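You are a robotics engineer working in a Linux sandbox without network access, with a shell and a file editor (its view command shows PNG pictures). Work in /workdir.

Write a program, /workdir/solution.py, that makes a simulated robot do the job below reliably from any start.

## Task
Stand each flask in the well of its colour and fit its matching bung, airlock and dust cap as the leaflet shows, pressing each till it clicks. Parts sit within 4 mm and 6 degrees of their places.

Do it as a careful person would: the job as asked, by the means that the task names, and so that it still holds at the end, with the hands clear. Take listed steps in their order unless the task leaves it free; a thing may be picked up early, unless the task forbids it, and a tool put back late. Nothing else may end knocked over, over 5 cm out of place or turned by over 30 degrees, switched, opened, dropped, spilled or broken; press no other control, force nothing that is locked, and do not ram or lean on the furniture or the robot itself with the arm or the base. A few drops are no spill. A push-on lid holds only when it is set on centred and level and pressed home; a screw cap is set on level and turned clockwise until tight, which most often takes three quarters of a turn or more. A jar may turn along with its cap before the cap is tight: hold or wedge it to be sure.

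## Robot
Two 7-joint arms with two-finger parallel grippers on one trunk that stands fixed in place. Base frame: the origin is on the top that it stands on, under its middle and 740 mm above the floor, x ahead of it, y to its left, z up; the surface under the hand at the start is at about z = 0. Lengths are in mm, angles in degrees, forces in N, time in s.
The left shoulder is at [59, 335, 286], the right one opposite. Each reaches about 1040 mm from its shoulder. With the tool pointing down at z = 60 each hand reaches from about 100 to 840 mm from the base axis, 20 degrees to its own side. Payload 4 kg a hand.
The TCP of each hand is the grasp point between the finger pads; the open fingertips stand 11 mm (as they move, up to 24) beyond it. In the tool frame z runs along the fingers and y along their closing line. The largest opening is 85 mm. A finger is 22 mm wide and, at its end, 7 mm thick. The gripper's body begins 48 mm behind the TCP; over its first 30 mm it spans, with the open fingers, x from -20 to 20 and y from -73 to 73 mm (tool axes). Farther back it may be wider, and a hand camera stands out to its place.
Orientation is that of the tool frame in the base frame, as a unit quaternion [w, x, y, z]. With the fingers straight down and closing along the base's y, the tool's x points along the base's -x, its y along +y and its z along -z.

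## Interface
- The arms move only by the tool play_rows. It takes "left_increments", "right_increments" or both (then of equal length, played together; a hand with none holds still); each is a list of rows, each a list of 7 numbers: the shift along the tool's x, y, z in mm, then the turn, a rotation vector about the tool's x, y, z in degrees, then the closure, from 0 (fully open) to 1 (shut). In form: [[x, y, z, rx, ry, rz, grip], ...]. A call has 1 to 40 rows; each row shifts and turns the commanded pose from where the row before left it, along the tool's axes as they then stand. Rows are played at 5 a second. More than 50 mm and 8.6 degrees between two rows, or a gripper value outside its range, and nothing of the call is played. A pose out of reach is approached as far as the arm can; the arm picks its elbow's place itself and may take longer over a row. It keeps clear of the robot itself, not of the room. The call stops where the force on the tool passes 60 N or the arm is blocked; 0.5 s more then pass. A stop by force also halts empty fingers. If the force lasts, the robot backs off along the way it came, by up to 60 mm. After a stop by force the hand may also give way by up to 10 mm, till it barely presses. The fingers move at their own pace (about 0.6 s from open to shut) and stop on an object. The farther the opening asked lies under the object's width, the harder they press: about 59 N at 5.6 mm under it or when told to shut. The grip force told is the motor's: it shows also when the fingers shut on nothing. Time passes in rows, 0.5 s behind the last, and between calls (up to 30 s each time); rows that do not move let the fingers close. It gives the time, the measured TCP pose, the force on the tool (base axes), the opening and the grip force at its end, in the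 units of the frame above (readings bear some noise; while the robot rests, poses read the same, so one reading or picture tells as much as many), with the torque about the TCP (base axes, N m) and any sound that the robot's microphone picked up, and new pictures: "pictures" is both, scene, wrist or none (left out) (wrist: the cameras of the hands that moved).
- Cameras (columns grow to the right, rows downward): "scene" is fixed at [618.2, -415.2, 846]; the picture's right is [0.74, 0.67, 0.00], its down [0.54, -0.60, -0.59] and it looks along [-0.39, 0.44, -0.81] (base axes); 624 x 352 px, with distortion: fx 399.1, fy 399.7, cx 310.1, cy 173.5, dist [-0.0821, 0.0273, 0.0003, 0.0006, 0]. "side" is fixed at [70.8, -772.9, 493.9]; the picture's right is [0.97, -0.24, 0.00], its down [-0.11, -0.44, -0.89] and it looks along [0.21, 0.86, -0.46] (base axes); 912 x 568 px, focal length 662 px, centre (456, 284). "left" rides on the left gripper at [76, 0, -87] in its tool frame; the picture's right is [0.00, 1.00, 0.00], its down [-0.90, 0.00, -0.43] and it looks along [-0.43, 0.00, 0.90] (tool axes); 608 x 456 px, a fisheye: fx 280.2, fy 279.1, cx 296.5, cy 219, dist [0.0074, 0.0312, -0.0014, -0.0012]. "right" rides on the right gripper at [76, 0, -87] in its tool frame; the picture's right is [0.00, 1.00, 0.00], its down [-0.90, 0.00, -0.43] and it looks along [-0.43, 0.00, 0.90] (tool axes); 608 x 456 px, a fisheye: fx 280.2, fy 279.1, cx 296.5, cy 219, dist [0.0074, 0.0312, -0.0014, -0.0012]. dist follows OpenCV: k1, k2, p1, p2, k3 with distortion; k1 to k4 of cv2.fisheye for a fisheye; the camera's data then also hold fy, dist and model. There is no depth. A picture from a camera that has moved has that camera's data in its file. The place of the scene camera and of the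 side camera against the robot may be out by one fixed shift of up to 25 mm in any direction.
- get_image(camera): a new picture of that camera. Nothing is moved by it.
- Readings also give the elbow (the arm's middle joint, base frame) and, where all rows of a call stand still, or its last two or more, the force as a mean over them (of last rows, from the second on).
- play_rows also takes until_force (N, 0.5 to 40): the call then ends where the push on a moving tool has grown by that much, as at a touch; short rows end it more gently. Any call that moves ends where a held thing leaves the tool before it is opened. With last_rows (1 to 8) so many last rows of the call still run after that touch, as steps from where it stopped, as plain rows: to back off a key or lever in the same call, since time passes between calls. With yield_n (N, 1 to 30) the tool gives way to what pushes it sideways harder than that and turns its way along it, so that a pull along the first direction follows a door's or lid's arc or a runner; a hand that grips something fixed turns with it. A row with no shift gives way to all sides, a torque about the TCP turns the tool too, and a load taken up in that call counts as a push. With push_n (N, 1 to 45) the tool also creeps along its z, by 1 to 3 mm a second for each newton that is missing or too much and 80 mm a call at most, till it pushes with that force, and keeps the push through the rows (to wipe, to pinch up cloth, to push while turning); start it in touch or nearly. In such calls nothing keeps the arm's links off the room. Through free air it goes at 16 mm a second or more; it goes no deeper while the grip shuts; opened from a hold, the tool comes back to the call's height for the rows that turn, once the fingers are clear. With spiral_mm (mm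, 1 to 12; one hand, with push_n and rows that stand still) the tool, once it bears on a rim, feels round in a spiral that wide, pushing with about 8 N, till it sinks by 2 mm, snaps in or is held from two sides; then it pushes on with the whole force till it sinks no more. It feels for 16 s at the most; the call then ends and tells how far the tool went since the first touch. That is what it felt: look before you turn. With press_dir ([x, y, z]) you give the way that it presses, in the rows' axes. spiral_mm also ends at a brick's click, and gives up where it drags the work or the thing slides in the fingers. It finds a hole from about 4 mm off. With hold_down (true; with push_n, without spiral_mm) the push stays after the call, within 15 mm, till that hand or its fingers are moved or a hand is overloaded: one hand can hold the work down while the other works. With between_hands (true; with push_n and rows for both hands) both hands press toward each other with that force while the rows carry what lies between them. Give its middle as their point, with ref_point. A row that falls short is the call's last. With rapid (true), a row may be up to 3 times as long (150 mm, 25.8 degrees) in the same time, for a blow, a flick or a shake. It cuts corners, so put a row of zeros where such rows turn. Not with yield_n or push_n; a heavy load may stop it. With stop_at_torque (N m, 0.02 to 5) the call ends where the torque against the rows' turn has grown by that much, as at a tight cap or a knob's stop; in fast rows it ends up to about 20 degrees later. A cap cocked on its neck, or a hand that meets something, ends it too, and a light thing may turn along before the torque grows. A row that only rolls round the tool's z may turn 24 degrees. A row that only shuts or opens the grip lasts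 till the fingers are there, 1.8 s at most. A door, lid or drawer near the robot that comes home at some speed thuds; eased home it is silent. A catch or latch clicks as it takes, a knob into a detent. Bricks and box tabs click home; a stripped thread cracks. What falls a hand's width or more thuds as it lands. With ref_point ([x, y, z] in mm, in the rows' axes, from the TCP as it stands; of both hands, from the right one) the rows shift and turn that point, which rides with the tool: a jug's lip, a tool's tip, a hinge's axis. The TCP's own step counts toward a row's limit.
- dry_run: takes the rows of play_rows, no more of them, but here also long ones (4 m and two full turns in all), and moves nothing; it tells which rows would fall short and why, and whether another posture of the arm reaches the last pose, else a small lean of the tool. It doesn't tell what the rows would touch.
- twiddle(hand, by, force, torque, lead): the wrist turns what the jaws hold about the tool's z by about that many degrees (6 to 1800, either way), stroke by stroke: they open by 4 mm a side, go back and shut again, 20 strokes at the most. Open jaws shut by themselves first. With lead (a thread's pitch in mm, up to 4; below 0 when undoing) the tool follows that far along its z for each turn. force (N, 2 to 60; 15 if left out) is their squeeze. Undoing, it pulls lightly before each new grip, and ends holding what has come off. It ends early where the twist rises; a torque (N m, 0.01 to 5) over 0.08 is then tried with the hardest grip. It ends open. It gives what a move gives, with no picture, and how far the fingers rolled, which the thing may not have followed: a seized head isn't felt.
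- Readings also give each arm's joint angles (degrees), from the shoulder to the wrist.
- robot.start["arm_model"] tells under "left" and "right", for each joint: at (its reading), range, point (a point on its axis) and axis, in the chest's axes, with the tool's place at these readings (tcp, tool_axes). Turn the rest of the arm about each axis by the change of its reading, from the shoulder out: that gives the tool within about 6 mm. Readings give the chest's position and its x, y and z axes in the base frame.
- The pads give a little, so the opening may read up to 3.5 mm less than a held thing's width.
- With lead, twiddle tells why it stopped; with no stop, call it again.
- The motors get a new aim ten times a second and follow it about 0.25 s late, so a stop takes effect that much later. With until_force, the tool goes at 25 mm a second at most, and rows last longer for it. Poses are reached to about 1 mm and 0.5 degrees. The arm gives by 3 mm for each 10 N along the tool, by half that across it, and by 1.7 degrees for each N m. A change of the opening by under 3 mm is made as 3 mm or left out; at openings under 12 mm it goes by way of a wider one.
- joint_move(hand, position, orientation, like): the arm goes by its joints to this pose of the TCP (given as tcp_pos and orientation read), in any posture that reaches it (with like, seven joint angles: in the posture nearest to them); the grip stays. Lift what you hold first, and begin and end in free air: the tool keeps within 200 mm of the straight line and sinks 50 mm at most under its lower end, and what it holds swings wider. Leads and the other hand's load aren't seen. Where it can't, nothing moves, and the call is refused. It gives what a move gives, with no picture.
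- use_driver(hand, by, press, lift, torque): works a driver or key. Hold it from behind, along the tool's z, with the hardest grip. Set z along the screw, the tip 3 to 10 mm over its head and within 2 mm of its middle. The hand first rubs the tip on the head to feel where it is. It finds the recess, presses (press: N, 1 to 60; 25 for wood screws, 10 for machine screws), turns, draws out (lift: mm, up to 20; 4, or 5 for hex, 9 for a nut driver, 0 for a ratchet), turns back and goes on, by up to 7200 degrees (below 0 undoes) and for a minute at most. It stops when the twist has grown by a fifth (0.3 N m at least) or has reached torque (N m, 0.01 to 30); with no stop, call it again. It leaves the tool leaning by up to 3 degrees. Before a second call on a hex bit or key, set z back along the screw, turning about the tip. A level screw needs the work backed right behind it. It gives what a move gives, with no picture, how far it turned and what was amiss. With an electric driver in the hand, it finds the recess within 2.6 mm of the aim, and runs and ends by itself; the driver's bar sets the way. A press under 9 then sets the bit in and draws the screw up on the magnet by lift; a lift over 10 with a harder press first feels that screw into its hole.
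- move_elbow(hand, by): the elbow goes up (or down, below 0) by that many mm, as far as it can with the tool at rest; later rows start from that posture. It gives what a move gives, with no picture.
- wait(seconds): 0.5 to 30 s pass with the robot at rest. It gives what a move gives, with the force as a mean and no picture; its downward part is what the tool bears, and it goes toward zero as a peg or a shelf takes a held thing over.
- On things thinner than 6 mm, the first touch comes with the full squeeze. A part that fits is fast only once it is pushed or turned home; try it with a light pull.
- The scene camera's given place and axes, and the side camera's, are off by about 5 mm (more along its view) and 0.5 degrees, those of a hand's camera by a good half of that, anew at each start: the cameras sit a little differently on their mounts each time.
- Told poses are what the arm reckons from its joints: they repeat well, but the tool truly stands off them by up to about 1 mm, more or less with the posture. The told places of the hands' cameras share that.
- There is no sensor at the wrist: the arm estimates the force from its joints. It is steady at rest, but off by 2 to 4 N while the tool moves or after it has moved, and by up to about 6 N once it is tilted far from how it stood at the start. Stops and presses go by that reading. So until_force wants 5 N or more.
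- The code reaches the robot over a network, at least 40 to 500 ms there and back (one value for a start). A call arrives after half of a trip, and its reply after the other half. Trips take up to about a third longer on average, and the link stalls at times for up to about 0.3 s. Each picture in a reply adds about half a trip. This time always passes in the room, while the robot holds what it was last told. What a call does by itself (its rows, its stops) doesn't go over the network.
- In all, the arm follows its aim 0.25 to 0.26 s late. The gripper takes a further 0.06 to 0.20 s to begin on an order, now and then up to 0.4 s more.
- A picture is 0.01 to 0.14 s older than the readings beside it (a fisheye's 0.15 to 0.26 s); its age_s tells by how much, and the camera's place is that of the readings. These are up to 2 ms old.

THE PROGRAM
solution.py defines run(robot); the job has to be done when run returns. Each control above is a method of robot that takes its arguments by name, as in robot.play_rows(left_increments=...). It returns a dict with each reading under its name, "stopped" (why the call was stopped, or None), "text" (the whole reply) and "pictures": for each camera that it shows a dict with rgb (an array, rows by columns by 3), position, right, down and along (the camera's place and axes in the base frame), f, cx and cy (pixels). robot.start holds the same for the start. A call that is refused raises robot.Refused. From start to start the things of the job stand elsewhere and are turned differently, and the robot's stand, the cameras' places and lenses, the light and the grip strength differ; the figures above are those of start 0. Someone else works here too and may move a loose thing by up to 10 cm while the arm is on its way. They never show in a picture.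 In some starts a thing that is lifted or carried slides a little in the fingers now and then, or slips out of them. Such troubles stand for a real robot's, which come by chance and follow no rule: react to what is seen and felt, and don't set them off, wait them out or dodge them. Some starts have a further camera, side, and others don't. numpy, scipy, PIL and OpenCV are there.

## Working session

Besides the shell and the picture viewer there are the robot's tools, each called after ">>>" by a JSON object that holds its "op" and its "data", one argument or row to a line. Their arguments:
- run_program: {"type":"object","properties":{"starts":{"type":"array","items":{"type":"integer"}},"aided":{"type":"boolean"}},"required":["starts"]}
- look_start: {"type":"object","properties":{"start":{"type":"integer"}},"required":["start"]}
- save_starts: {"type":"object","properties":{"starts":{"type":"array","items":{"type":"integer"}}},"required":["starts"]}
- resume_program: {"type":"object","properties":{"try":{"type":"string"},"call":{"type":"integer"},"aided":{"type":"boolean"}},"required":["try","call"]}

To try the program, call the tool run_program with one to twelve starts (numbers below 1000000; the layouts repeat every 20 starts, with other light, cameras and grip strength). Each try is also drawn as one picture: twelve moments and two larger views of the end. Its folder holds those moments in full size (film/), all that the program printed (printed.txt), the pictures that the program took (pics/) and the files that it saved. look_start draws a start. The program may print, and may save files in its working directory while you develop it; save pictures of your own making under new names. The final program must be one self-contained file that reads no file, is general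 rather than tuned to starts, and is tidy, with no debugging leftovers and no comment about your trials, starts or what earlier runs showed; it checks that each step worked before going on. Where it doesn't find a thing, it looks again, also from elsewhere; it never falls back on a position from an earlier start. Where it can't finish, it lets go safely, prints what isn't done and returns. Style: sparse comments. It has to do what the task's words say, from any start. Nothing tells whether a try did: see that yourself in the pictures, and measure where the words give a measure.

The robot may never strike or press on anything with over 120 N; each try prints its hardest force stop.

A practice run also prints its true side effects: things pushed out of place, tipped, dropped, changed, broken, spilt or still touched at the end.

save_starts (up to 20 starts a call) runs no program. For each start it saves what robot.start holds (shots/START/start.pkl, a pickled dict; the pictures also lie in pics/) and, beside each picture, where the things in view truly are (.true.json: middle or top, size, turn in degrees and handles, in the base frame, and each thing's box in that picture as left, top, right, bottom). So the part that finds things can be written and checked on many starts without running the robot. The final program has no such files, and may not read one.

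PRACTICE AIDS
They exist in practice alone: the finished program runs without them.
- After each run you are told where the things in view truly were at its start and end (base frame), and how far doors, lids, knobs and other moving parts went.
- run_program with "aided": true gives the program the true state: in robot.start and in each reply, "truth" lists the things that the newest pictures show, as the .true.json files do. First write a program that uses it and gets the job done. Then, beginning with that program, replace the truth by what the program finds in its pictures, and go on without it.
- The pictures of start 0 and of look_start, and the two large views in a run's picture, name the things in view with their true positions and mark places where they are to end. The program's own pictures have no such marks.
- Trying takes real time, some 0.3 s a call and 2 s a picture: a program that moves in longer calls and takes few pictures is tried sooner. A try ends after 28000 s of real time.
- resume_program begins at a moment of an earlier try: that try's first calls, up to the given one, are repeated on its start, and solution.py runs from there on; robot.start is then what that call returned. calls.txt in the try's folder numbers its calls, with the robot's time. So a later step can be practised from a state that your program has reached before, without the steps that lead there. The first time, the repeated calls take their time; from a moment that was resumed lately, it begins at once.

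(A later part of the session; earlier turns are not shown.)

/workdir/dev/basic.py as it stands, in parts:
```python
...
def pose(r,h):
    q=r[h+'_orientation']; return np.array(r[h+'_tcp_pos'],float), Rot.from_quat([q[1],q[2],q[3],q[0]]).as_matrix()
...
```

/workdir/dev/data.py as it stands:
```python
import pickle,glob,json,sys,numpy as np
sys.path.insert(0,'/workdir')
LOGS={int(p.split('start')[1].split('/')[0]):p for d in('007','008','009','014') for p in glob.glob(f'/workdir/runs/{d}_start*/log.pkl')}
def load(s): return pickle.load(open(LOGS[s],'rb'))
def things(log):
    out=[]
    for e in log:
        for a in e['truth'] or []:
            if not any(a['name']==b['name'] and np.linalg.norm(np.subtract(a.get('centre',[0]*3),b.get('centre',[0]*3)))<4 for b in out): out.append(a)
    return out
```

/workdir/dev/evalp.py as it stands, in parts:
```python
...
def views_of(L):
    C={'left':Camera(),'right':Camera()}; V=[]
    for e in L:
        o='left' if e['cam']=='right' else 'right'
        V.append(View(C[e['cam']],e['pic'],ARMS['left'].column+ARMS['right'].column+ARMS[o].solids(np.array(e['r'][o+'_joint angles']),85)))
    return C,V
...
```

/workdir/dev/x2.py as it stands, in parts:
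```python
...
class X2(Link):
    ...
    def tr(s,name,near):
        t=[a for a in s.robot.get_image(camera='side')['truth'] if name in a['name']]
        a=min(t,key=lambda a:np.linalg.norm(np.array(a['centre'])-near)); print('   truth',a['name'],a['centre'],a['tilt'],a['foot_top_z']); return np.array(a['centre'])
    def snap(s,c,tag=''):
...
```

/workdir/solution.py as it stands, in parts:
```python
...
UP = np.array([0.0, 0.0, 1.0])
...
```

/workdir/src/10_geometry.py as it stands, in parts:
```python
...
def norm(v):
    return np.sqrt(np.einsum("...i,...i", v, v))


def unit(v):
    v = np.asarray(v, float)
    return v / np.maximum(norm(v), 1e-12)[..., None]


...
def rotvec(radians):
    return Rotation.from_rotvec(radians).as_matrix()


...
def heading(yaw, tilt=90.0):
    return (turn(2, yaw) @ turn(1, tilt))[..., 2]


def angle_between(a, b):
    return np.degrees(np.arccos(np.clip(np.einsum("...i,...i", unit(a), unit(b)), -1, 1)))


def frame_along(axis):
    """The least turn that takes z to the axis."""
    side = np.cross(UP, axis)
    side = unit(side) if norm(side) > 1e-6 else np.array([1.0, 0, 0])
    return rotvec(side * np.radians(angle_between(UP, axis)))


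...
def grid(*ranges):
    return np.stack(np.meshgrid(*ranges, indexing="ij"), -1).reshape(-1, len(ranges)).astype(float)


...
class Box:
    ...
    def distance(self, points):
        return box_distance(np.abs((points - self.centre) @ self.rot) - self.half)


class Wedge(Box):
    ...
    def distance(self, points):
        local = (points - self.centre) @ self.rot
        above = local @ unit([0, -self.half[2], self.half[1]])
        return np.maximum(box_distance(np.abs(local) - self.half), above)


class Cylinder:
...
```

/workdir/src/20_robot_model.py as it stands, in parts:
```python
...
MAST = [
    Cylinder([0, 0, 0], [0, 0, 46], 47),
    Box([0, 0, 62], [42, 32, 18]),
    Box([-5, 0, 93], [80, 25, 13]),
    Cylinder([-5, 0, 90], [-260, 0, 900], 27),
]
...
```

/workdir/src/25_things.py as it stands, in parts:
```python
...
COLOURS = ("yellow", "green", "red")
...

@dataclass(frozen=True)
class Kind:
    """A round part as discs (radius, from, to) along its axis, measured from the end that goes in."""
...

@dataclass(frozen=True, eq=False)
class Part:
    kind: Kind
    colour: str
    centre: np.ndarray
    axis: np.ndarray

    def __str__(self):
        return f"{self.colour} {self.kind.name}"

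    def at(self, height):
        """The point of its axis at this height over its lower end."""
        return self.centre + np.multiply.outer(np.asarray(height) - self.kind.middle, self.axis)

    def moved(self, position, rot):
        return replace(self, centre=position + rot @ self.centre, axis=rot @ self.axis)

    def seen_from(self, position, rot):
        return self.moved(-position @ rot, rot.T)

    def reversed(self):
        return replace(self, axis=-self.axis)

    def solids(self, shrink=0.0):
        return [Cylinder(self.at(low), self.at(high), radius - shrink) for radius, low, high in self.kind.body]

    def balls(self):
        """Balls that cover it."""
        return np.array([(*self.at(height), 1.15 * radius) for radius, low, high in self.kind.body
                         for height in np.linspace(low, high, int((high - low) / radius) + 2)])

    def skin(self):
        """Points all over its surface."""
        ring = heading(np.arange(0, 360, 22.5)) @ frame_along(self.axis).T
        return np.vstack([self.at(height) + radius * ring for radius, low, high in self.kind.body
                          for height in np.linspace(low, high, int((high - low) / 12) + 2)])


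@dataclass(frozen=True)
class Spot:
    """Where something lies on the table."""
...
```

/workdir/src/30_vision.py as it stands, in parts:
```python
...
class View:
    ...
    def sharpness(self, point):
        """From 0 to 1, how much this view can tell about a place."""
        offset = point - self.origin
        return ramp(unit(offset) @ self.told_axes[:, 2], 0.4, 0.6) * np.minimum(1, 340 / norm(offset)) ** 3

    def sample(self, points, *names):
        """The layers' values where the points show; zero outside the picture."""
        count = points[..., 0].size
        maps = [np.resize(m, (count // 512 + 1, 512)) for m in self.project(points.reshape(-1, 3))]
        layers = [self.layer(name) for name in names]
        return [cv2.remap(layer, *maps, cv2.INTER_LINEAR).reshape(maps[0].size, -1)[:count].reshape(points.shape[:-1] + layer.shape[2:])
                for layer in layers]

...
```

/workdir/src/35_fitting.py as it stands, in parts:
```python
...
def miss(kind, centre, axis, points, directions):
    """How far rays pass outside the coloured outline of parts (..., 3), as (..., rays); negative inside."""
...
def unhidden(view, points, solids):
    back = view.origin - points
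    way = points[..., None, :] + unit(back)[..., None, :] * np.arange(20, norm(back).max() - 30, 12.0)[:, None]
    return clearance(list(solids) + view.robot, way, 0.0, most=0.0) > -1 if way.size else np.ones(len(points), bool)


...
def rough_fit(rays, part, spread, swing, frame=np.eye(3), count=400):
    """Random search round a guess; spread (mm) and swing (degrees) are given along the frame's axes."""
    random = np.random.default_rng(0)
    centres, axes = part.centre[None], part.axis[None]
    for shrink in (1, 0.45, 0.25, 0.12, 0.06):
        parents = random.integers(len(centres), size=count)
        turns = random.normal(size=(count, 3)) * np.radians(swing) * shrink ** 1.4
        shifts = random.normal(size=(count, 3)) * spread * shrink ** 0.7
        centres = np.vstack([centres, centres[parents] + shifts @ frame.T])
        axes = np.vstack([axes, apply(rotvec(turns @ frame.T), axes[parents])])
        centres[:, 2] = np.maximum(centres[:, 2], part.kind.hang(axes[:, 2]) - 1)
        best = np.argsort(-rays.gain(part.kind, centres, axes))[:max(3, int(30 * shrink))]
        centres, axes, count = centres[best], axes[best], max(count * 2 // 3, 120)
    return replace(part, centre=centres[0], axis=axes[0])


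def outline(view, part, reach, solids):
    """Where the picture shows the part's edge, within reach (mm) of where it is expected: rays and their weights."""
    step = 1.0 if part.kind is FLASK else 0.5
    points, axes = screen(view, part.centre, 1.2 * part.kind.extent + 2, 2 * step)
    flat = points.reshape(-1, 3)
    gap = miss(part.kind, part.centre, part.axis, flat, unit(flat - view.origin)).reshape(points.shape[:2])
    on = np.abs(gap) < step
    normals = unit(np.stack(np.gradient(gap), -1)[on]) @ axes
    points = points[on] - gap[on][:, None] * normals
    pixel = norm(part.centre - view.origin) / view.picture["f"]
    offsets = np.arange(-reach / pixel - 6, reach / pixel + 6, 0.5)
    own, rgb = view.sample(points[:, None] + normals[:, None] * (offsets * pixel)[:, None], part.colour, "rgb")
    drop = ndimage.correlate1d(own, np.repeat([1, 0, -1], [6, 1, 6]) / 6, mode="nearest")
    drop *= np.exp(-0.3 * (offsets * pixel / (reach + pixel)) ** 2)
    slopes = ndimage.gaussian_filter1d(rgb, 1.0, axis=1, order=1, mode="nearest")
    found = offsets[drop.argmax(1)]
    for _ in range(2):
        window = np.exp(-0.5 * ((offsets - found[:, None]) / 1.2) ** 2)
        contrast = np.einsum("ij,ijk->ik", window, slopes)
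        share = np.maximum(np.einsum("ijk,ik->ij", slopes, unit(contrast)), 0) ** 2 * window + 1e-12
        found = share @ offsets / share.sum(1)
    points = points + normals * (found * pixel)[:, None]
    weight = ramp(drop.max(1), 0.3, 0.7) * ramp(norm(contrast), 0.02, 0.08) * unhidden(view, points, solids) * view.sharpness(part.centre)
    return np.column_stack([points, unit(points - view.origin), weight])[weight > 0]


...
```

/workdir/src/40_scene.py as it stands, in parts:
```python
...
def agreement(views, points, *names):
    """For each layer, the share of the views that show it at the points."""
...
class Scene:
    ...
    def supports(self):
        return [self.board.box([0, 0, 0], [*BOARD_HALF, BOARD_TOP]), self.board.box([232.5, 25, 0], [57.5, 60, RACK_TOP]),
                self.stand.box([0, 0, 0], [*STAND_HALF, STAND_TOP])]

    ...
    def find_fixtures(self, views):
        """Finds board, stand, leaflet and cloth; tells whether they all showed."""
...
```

View /workdir/a.png

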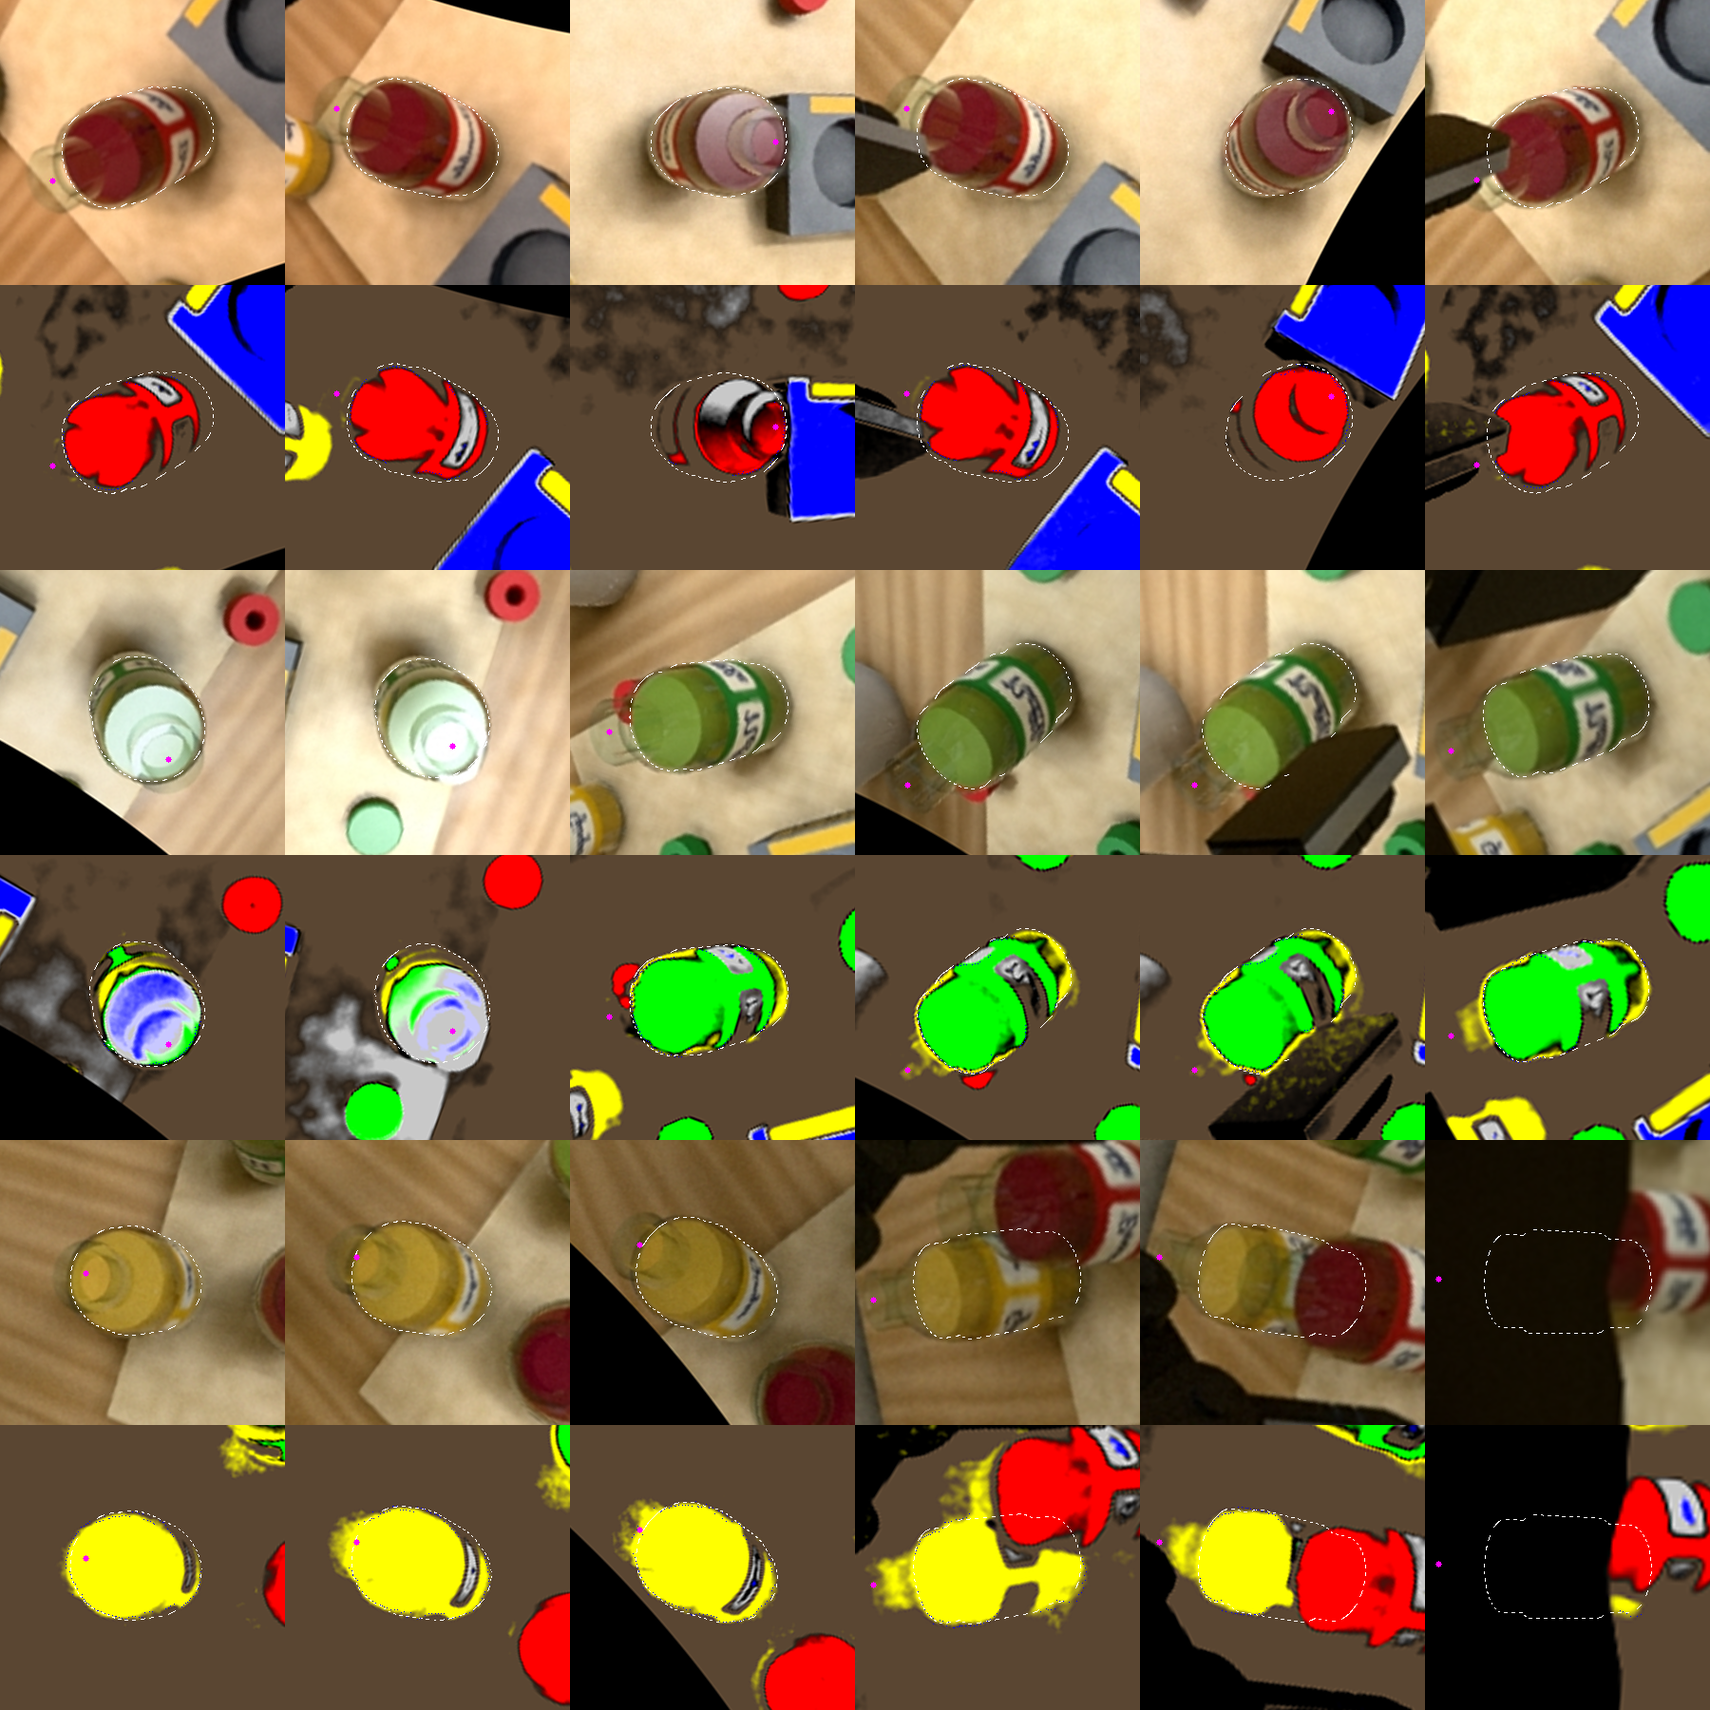

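```bash
cd /workdir; python3 - <<'E'
s=open('src/25_things.py').read()
a=s.index("@dataclass(frozen=True)\nclass Kind"); b=s.index("@dataclass(frozen=True, eq=False)\nclass Part")
s=s[:a]+'''@dataclass(frozen=True, eq=False)
class Kind:
    """A round part. Heights run along its axis from the end that goes in; discs are (radius, from, to)."""
    name: str
    length: float
    middle: float
    body: tuple      # discs that bound it
    painted: tuple   # discs that show its colour
    grips: tuple     # discs that the fingers may take
    rims: tuple      # circles (radius, height) that show as edges
    flanks: tuple    # pairs of circles between which its side shows as an edge
    rests: tuple     # tilts at which it lies still
    seat: float      # z of its lower end when fitted
    entry: float     # how deep it goes in

    @property
    def extent(self):
        return max(np.hypot(radius, end - self.middle) for radius, *ends in self.painted for end in ends)

    def hang(self, rise):
        """How far its lowest point lies under its middle when the axis has this z."""
        return np.max([radius * np.sqrt(np.maximum(1 - rise ** 2, 0)) + (self.middle - end) * rise
                       for radius, *ends in self.body for end in ends], axis=0)


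FLASK = Kind(
    "flask", length=122, middle=43.5, seat=27, entry=18, rests=(0, 90),
    body=((29.2, 0, 78), (26, 78, 91), (21, 91, 103), (15.5, 103, 122)),
    painted=((26, 3, 84), (29.3, 25, 66)), grips=((15.5, 103, 122), (29, 24, 72)),
    rims=((26, 84), (29.3, 66), (29.3, 25), (26, 3), (29, 0), (15.5, 122), (11, 122)),
    flanks=(((29, 0), (29, 25)), ((29.3, 25), (29.3, 66)), ((26, 66), (26, 84)), ((26, 3), (26, 25)),
            ((25, 86), (15.5, 103)), ((15.5, 103), (15.5, 122))))
BUNG = Kind(
    "bung", length=27, middle=15, seat=137, entry=12, rests=(0, 63, 90, 180),
    body=((9.5, 0, 3), (11, 3, 12), (15.5, 12, 27)), painted=((10.5, 0, 12), (15.5, 12, 27)), grips=((15.5, 12, 27),),
    rims=((15.5, 27), (5, 27), (15.5, 12), (9.5, 0), (5, 0)), flanks=(((15.5, 12), (15.5, 27)), ((11, 3), (11, 12))))
AIRLOCK = Kind(
    "airlock", length=60, middle=37, seat=148, entry=16, rests=(0, 90, 180),
    body=((4.5, 0, 16), (15, 18, 60)), painted=((4.5, 0, 16), (10.5, 16, 21), (13, 18.5, 21), (15, 21, 60)),
    grips=((15, 21, 60),), rims=((15, 60), (15, 21), (10, 16), (3.5, 0)), flanks=(((15, 21), (15, 60)), ((4.5, 2), (4.5, 16))))
CAP = Kind(
    "dust cap", length=14, middle=7, seat=199, entry=9, rests=(0, 90, 180),
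    body=((18.5, 0, 14),), painted=((18.5, 0, 14),), grips=((18.5, 0, 14),),
    rims=((18.5, 14), (18.5, 0), (15.5, 0)), flanks=(((18.5, 0), (18.5, 14)),))
KINDS = (FLASK, BUNG, AIRLOCK, CAP)


'''+s[b:]
open('src/25_things.py','w').write(s)
s=open('src/35_fitting.py').read()
a=s.index("def outline(")
s=s[:a]+'''def wires(view, part, solids):
    """Points of the part's rims and flanks that the view has in sight, their outward normals and their weights."""
    kind = part.kind
    ring = heading(np.arange(0, 360, 7.5)) @ frame_along(part.axis).T
    points, tangents, outward = [], [], []
    for radius, height in kind.rims:
        radial = ring[::1 if radius > 12 else 2]
        points.append(part.at(height) + radius * radial)
        tangents.append(np.cross(part.axis, radial) * radius * 2 * np.pi / len(radial))
        outward.append(radial)
    for ((r0, h0), (r1, h1)), sign in itertools.product(kind.flanks, (-1, 1)):
        count = int((h1 - h0) / 2.5) + 1
        shares = (np.arange(count) + 0.5) / count
        to_camera = view.origin - part.at(h0)
        to_camera -= to_camera @ part.axis * part.axis
        lean = min(r0 / max(norm(to_camera), 1e-6), 1)
        radial = lean * unit(to_camera) + sign * np.sqrt(1 - lean ** 2) * np.cross(part.axis, unit(to_camera))
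        points.append(part.at(h0 + shares * (h1 - h0)) + np.outer(r0 + shares * (r1 - r0), radial))
        tangents.append(np.tile(((h1 - h0) * part.axis + (r1 - r0) * radial) / count * (lean < 1), (count, 1)))
        outward.append(np.tile(radial, (count, 1)))
    points, tangents, outward = np.vstack(points), np.vstack(tangents), np.vstack(outward)
    back = unit(view.origin - points)
    normals = np.cross(tangents, back)
    normals *= np.sign((normals * outward).sum(-1))[:, None]
    itself = [Cylinder(part.at(low), part.at(high), radius) for radius, low, high in kind.painted]
    way = points[:, None] + back[:, None] * np.array([1.5, 3, 5, 8, 12, 17, 23, 30, 40, 50, 65, 80])[:, None]
    sight = (np.min([solid.distance(way) for solid in itself], (0, 2)) > -0.3) & unhidden(view, points, solids)
    weights = norm(normals) * sight * view.sharpness(part.centre)
    return points[weights > 0.02], unit(normals[weights > 0.02]), weights[weights > 0.02]


G0, BASE, FBASE, POW = 0.06, 0.25, 0.5, 2


class Edges:
    """For each wire point, how much the pictures look like an edge at offsets (mm) along its normal."""

    def __init__(self, views, part, reach, solids):
        self.step = 0.3 if reach < 4 else 0.5
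        self.offsets = np.arange(-reach - 4, reach + 4, self.step)
        rows = [np.zeros((0, 8 + len(self.offsets)))]
        for view in views:
            points, normals, weights = wires(view, part, solids) if view.sharpness(part.centre) > 0.1 else ([], [], [])
            if len(points) == 0:
                continue
            pixel = max(norm(part.centre - view.origin) / view.picture["f"], 0.15 * reach)
            own, rgb, seen = view.sample(points[:, None] + normals[:, None] * self.offsets[:, None], part.colour, "rgb", "seen")
            slope = ndimage.gaussian_filter1d(rgb, 0.6 * pixel / self.step, axis=1, order=1, mode="nearest") * pixel / self.step
            slope = norm(slope) / (norm(rgb) + 0.25)
            half = max(int(2.5 * pixel / self.step), 1)
            inner, outer = (ndimage.correlate1d(own, np.repeat(side, [half, 1, half]) / half, mode="nearest")
                            for side in ([1, 0, 0], [0, 0, 1]))
            gap = miss(part.kind, part.centre, part.axis, points, unit(points - view.origin))[:, None]
            suits = np.where(gap > 1, 0.5, np.where(gap > -1, np.maximum(inner - outer, 0), np.maximum(inner, outer)))
            floor = FBASE if part.kind is FLASK else BASE
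            response = slope / (slope + G0) * (floor + (1 - floor) * suits)
            weights = weights * (seen[:, len(self.offsets) // 2 - half] > 0.3)
            levers = np.radians(np.cross(points - part.centre, normals))
            rows.append(np.column_stack([normals, levers, weights, np.full(len(points), pixel), response]))
        rows = np.vstack(rows)
        self.slopes, self.weights, self.pixels, self.response = rows[:, :6], rows[:, 6], rows[:, 7], rows[:, 8:]

    def score(self, changes):
        """Summed response after small changes (..., shift and turn) of the pose."""
        cells = np.clip(np.rint((changes @ self.slopes.T - self.offsets[0]) / self.step), 0, len(self.offsets) - 1).astype(int)
        return self.response[np.arange(len(self.weights)), cells] @ self.weights

    def nearest(self, change):
        """How far the nearest edge lies from each point after a change, and how far to trust that."""
        now = found = self.slopes @ change
        for _ in range(2):
            window = np.exp(-0.5 * ((self.offsets - found[:, None]) / (1.3 * self.pixels[:, None])) ** 2)
            share = self.response ** (2 * POW) * window + 1e-12
            found = share @ self.offsets / share.sum(1)
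        strength = (self.response * share).sum(1) / share.sum(1)
        return found - now, self.weights * strength ** 2 / (1 + ((found - now) / self.pixels) ** 2) / (self.pixels ** 2 + 0.3)


def fine_fit(part, views, spread, swing, frame=np.eye(3), solids=(), reaches=(5, 2.5)):
    """Moves a part onto the edges in the views, and tells how clear those are.

    The guess holds to within spread (mm) and swing (degrees) along the frame's axes.
    """
    doubt = np.concatenate([np.broadcast_to(spread, 3), np.broadcast_to(swing, 3)]) + 1e-3
    both = np.kron(np.eye(2), frame)
    random, total, fit, clarity = np.random.default_rng(0), np.zeros(6), part, 0.0
    for reach in reaches:
        edges = Edges(views, fit, reach, solids)
        if edges.weights.sum() < 15:
            return part, 0.0
        edges.slopes = edges.slopes @ both
        scale = np.minimum(doubt, np.repeat([reach / 2, np.degrees(reach / part.kind.extent) / 1.5], 3))
        best = np.zeros((1, 6))
        for shrink in (1, 0.6, 0.35, 0.2):
            tries = np.vstack([best, best[random.integers(len(best), size=300)] + random.normal(size=(300, 6)) * scale * shrink])
            best = tries[np.argsort(0.5 * (((total + tries) / doubt) ** 2).sum(-1) - edges.score(tries))[:10]]
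        change = best[0]
        for _ in range(4):
            errors, weights = edges.nearest(change)
            change = change + np.linalg.solve(edges.slopes.T * weights @ edges.slopes + np.diag(doubt ** -2.0),
                                              edges.slopes.T @ (weights * errors) - (total + change) / doubt ** 2)
        total, clarity = total + change, edges.score(change) / edges.weights.sum()
        shift, twist = (both @ change).reshape(2, 3)
        fit = replace(fit, centre=fit.centre + shift, axis=rotvec(np.radians(twist)) @ fit.axis)
    return fit, float(clarity)


'''
s=s.replace("        centres[:, 2] = np.maximum(centres[:, 2], part.kind.hang(axes[:, 2]) - 1)\n","        centres[:, 2] = np.maximum(centres[:, 2], part.kind.hang(axes[:, 2]))\n")
open('src/35_fitting.py','w').write(s)
E
cat > dev/t.py <<'E'
import sys; sys.path.insert(0,'dev')
from evalp import *
import evalp
D=[]; rng=np.random.default_rng(1)
for s in (20,22,24,25,28,31,36,39):
    L=load(s); T=things(L); C,V=views_of(L); S=Scene(); S.find_fixtures(V)
    for t in T:
        kind=[k for k in KINDS if t['name'].endswith(k.name)]
        if kind and t['tilt']==0:
            kind=kind[0]; c=np.array(t['centre']); c[2]=t['foot_top_z'][0]+kind.middle
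            col=COLOURS[agreement(V,c+grid(*[(-8,8)]*3),*COLOURS).mean(1).argmax()]
            p=Part(kind,col,c,UP); D.append((p,replace(p,centre=c+rng.normal(size=3)*[2,2,0]),V,S.supports()+MAST))
for par in ((.06,.25,.5,2),(.12,.25,.5,2),(.03,.25,.5,3),(.06,.6,1,2),(.06,.1,.3,2)):
    evalp.G0,evalp.BASE,evalp.FBASE,evalp.POW=par; R={}; t0=time.time()
    for p,g,V,sol in D:
        q,c1=fine_fit(replace(g,axis=heading(40,8)),V,20,30,solids=sol); p2,c2=fine_fit(g,V,(10,10,0),0,solids=sol)
        R.setdefault((p.kind.name,p.colour),[]).append([norm((p2.centre-p.centre)[:2]),norm((q.centre-p.centre)[:2]),q.centre[2]-p.centre[2],angle_between(q.axis,UP),c1,c2])
    print(par,time.time()-t0,len(D))
    for k in sorted(R):
        if k[0]!='airlock': print('   ',k[0][:4],k[1][0],'xy,xyfree,dz,tilt,c',np.round(np.mean(R[k],0),2),'max',np.round(np.max(R[k],0)[[0,3]],1))
E
OMP_NUM_THREADS=1 python3 dev/t.py
```

```text
(0.06, 0.25, 0.5, 2) 11.573381662368774 65
    bung g xy,xyfree,dz,tilt,c [ 0.72  0.71 -0.46  2.41  0.65  0.65] max [1.2 4. ]
    bung r xy,xyfree,dz,tilt,c [ 0.45  0.58 -0.25  3.58  0.63  0.63] max [0.9 5.6]
    bung y xy,xyfree,dz,tilt,c [ 0.76  0.63 -0.72  2.13  0.61  0.6 ] max [1.6 4.5]
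    dust g xy,xyfree,dz,tilt,c [ 0.6   0.6  -0.17  4.05  0.58  0.59] max [0.9 4.5]
    dust r xy,xyfree,dz,tilt,c [ 0.72  0.77 -0.55  3.5   0.58  0.58] max [1.7 5.4]
    dust y xy,xyfree,dz,tilt,c [ 0.89  0.52 -0.84  5.08  0.52  0.51] max [2.3 7. ]
    flas g xy,xyfree,dz,tilt,c [0.85 1.18 0.39 2.4  0.37 0.37] max [1.5 6. ]
    flas r xy,xyfree,dz,tilt,c [ 0.89  2.7  -2.23  3.42  0.37  0.37] max [1.5 5.2]
    flas y xy,xyfree,dz,tilt,c [ 1.    1.65 -0.35  1.3   0.38  0.38] max [1.3 2.8]
(0.12, 0.25, 0.5, 2) 11.593791961669922 65
    bung g xy,xyfree,dz,tilt,c [ 0.72  0.72 -0.55  2.48  0.53  0.53] max [1.3 4.2]
    bung r xy,xyfree,dz,tilt,c [ 0.47  0.58 -0.36  3.43  0.51  0.5 ] max [0.9 6.1]
    bung y xy,xyfree,dz,tilt,c [ 0.79  0.64 -0.83  1.97  0.48  0.47] max [1.6 4.1]
    dust g xy,xyfree,dz,tilt,c [ 0.62  0.6  -0.22  4.39  0.46  0.46] max [0.9 4.9]
    dust r xy,xyfree,dz,tilt,c [ 0.73  0.77 -0.5   3.71  0.46  0.46] max [1.8 5.5]
    dust y xy,xyfree,dz,tilt,c [ 0.92  0.51 -0.78  5.56  0.4   0.39] max [2.5 7.9]
    flas g xy,xyfree,dz,tilt,c [0.83 1.27 0.08 3.16 0.26 0.26] max [1.5 6.5]
    flas r xy,xyfree,dz,tilt,c [ 0.9   2.25 -2.1   4.62  0.27  0.26] max [1.3 6.2]
    flas y xy,xyfree,dz,tilt,c [ 0.98  2.   -0.86  2.23  0.26  0.26] max [1.3 4.9]
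(0.03, 0.25, 0.5, 3) 11.653452157974243 65
    bung g xy,xyfree,dz,tilt,c [ 0.72  0.71 -0.31  2.41  0.74  0.74] max [1.2 3.7]
    bung r xy,xyfree,dz,tilt,c [ 0.42  0.59 -0.07  3.77  0.73  0.72] max [0.8 5.2]
    bung y xy,xyfree,dz,tilt,c [ 0.72  0.62 -0.6   2.32  0.71  0.71] max [1.6 4.9]
    dust g xy,xyfree,dz,tilt,c [ 0.58  0.61 -0.01  3.94  0.68  0.68] max [0.8 4.7]
    dust r xy,xyfree,dz,tilt,c [ 0.7   0.76 -0.5   3.31  0.68  0.67] max [1.7 5.3]
    dust y xy,xyfree,dz,tilt,c [ 0.86  0.52 -0.87  4.64  0.61  0.61] max [2.1 6.4]
    flas g xy,xyfree,dz,tilt,c [0.87 1.61 0.13 1.64 0.47 0.47] max [1.5 3.9]
    flas r xy,xyfree,dz,tilt,c [ 0.95  2.67 -1.6   2.4   0.47  0.47] max [1.5 4.2]
    flas y xy,xyfree,dz,tilt,c [ 1.02  1.61 -0.27  1.18  0.5   0.49] max [1.4 2.2]
(0.06, 0.6, 1, 2) 11.724412202835083 65
    bung g xy,xyfree,dz,tilt,c [ 0.71  0.71 -0.69  2.4   0.69  0.69] max [1.2 4.5]
    bung r xy,xyfree,dz,tilt,c [ 0.47  0.61 -0.53  3.4   0.67  0.67] max [0.9 6.5]
    bung y xy,xyfree,dz,tilt,c [ 0.76  0.61 -0.83  2.09  0.65  0.64] max [1.6 4. ]
    dust g xy,xyfree,dz,tilt,c [ 0.61  0.58 -0.61  3.82  0.63  0.63] max [0.8 4.9]
    dust r xy,xyfree,dz,tilt,c [ 0.75  0.72 -0.76  3.09  0.65  0.65] max [1.8 4.9]
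    dust y xy,xyfree,dz,tilt,c [ 0.87  0.56 -1.03  5.1   0.58  0.58] max [2.4 6.8]
    flas g xy,xyfree,dz,tilt,c [0.77 0.91 1.96 2.35 0.53 0.52] max [1.3 7. ]
    flas r xy,xyfree,dz,tilt,c [0.64 1.11 0.24 2.78 0.54 0.53] max [1.2 5.9]
    flas y xy,xyfree,dz,tilt,c [ 1.    2.16 -0.09  3.49  0.48  0.47] max [1.5 6.8]
(0.06, 0.1, 0.3, 2) 11.516018629074097 65
    bung g xy,xyfree,dz,tilt,c [ 0.72  0.71 -0.41  2.44  0.63  0.64] max [1.3 3.9]
    bung r xy,xyfree,dz,tilt,c [ 0.45  0.58 -0.19  3.64  0.62  0.61] max [0.9 5.4]
    bung y xy,xyfree,dz,tilt,c [ 0.76  0.63 -0.71  2.15  0.6   0.59] max [1.6 4.6]
    dust g xy,xyfree,dz,tilt,c [ 0.59  0.6  -0.07  4.    0.56  0.56] max [0.9 4.6]
    dust r xy,xyfree,dz,tilt,c [ 0.72  0.78 -0.51  3.6   0.56  0.56] max [1.7 5.6]
    dust y xy,xyfree,dz,tilt,c [ 0.9   0.51 -0.81  5.09  0.49  0.48] max [2.3 7.4]
    flas g xy,xyfree,dz,tilt,c [1.05 1.83 0.01 2.46 0.3  0.31] max [1.8 6.3]
    flas r xy,xyfree,dz,tilt,c [ 1.07  3.86 -3.7   3.7   0.31  0.3 ] max [2.  4.8]
    flas y xy,xyfree,dz,tilt,c [ 1.06  1.65 -0.38  1.15  0.34  0.34] max [1.4 2.5]
```

```bash
cd /workdir && ls -la . src dev && wc -l src/*.py
```

```text
.:
total 3512
drwxr-xr-x  8 agent agent    4096 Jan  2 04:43 .
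drwxr-xr-x 22 root  root     4096 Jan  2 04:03 ..
-rw-r--r--  1 agent agent 2378351 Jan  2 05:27 a.png
-rw-r--r--  1 agent agent 1145743 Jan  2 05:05 b.png
drwxr-xr-x  2 agent agent    4096 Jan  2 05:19 dev
-rw-r--r--  1 agent agent     652 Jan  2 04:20 mont.py
drwxr-xr-x  2 agent agent    4096 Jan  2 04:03 pics
drwxr-xr-x 31 agent agent    4096 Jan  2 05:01 runs
drwxr-xr-x 22 agent agent    4096 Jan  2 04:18 shots
-rw-r--r--  1 agent agent   22725 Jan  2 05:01 solution.py
drwxr-xr-x  2 agent agent    4096 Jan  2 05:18 src
drwxr-xr-x  3 agent agent    4096 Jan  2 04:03 start0
-rw-r--r--  1 agent agent    1157 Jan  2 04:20 truth.py

dev:
total 84
drwxr-xr-x 2 agent agent 4096 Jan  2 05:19 .
drwxr-xr-x 8 agent agent 4096 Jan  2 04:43 ..
-rw-r--r-- 1 agent agent 2473 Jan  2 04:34 basic.py
-rw-r--r-- 1 agent agent  508 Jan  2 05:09 data.py
-rw-r--r-- 1 agent agent  738 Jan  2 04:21 e1.py
-rw-r--r-- 1 agent agent 1223 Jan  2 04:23 e2.py
-rw-r--r-- 1 agent agent 1517 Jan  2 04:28 e3.py
-rw-r--r-- 1 agent agent 2963 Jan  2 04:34 e4.py
-rw-r--r-- 1 agent agent 1143 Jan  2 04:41 e5.py
-rw-r--r-- 1 agent agent 2326 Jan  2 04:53 e6.py
-rw-r--r-- 1 agent agent  937 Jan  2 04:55 e7.py
-rw-r--r-- 1 agent agent 1225 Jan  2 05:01 e8.py
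-rw-r--r-- 1 agent agent 2183 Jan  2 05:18 evalp.py
-rw-r--r-- 1 agent agent 1374 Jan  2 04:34 exp.py
-rw-r--r-- 1 agent agent  973 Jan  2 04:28 kin0.py
-rw-r--r-- 1 agent agent 1465 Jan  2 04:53 model0.py
-rw-r--r-- 1 agent agent 1120 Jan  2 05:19 over.py
-rw-r--r-- 1 agent agent  783 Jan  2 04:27 showlog.py
-rw-r--r-- 1 agent agent 1296 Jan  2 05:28 t.py
-rw-r--r-- 1 agent agent 1751 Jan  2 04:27 viz.py
-rw-r--r-- 1 agent agent 1359 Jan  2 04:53 x2.py

src:
total 76
drwxr-xr-x 2 agent agent  4096 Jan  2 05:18 .
drwxr-xr-x 8 agent agent  4096 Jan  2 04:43 ..
-rw-r--r-- 1 agent agent  5122 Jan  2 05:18 10_geometry.py
-rw-r--r-- 1 agent agent  9685 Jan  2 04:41 20_robot_model.py
-rw-r--r-- 1 agent agent  4801 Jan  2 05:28 25_things.py
-rw-r--r-- 1 agent agent  3959 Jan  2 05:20 30_vision.py
-rw-r--r-- 1 agent agent 11392 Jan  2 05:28 35_fitting.py
-rw-r--r-- 1 agent agent 15521 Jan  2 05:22 40_scene.py
-rw-r--r-- 1 agent agent  4518 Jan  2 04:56 50_hand.py
  149 src/10_geometry.py
  183 src/20_robot_model.py
  113 src/25_things.py
   83 src/30_vision.py
  194 src/35_fitting.py
  270 src/40_scene.py
   98 src/50_hand.py
 1090 total
```

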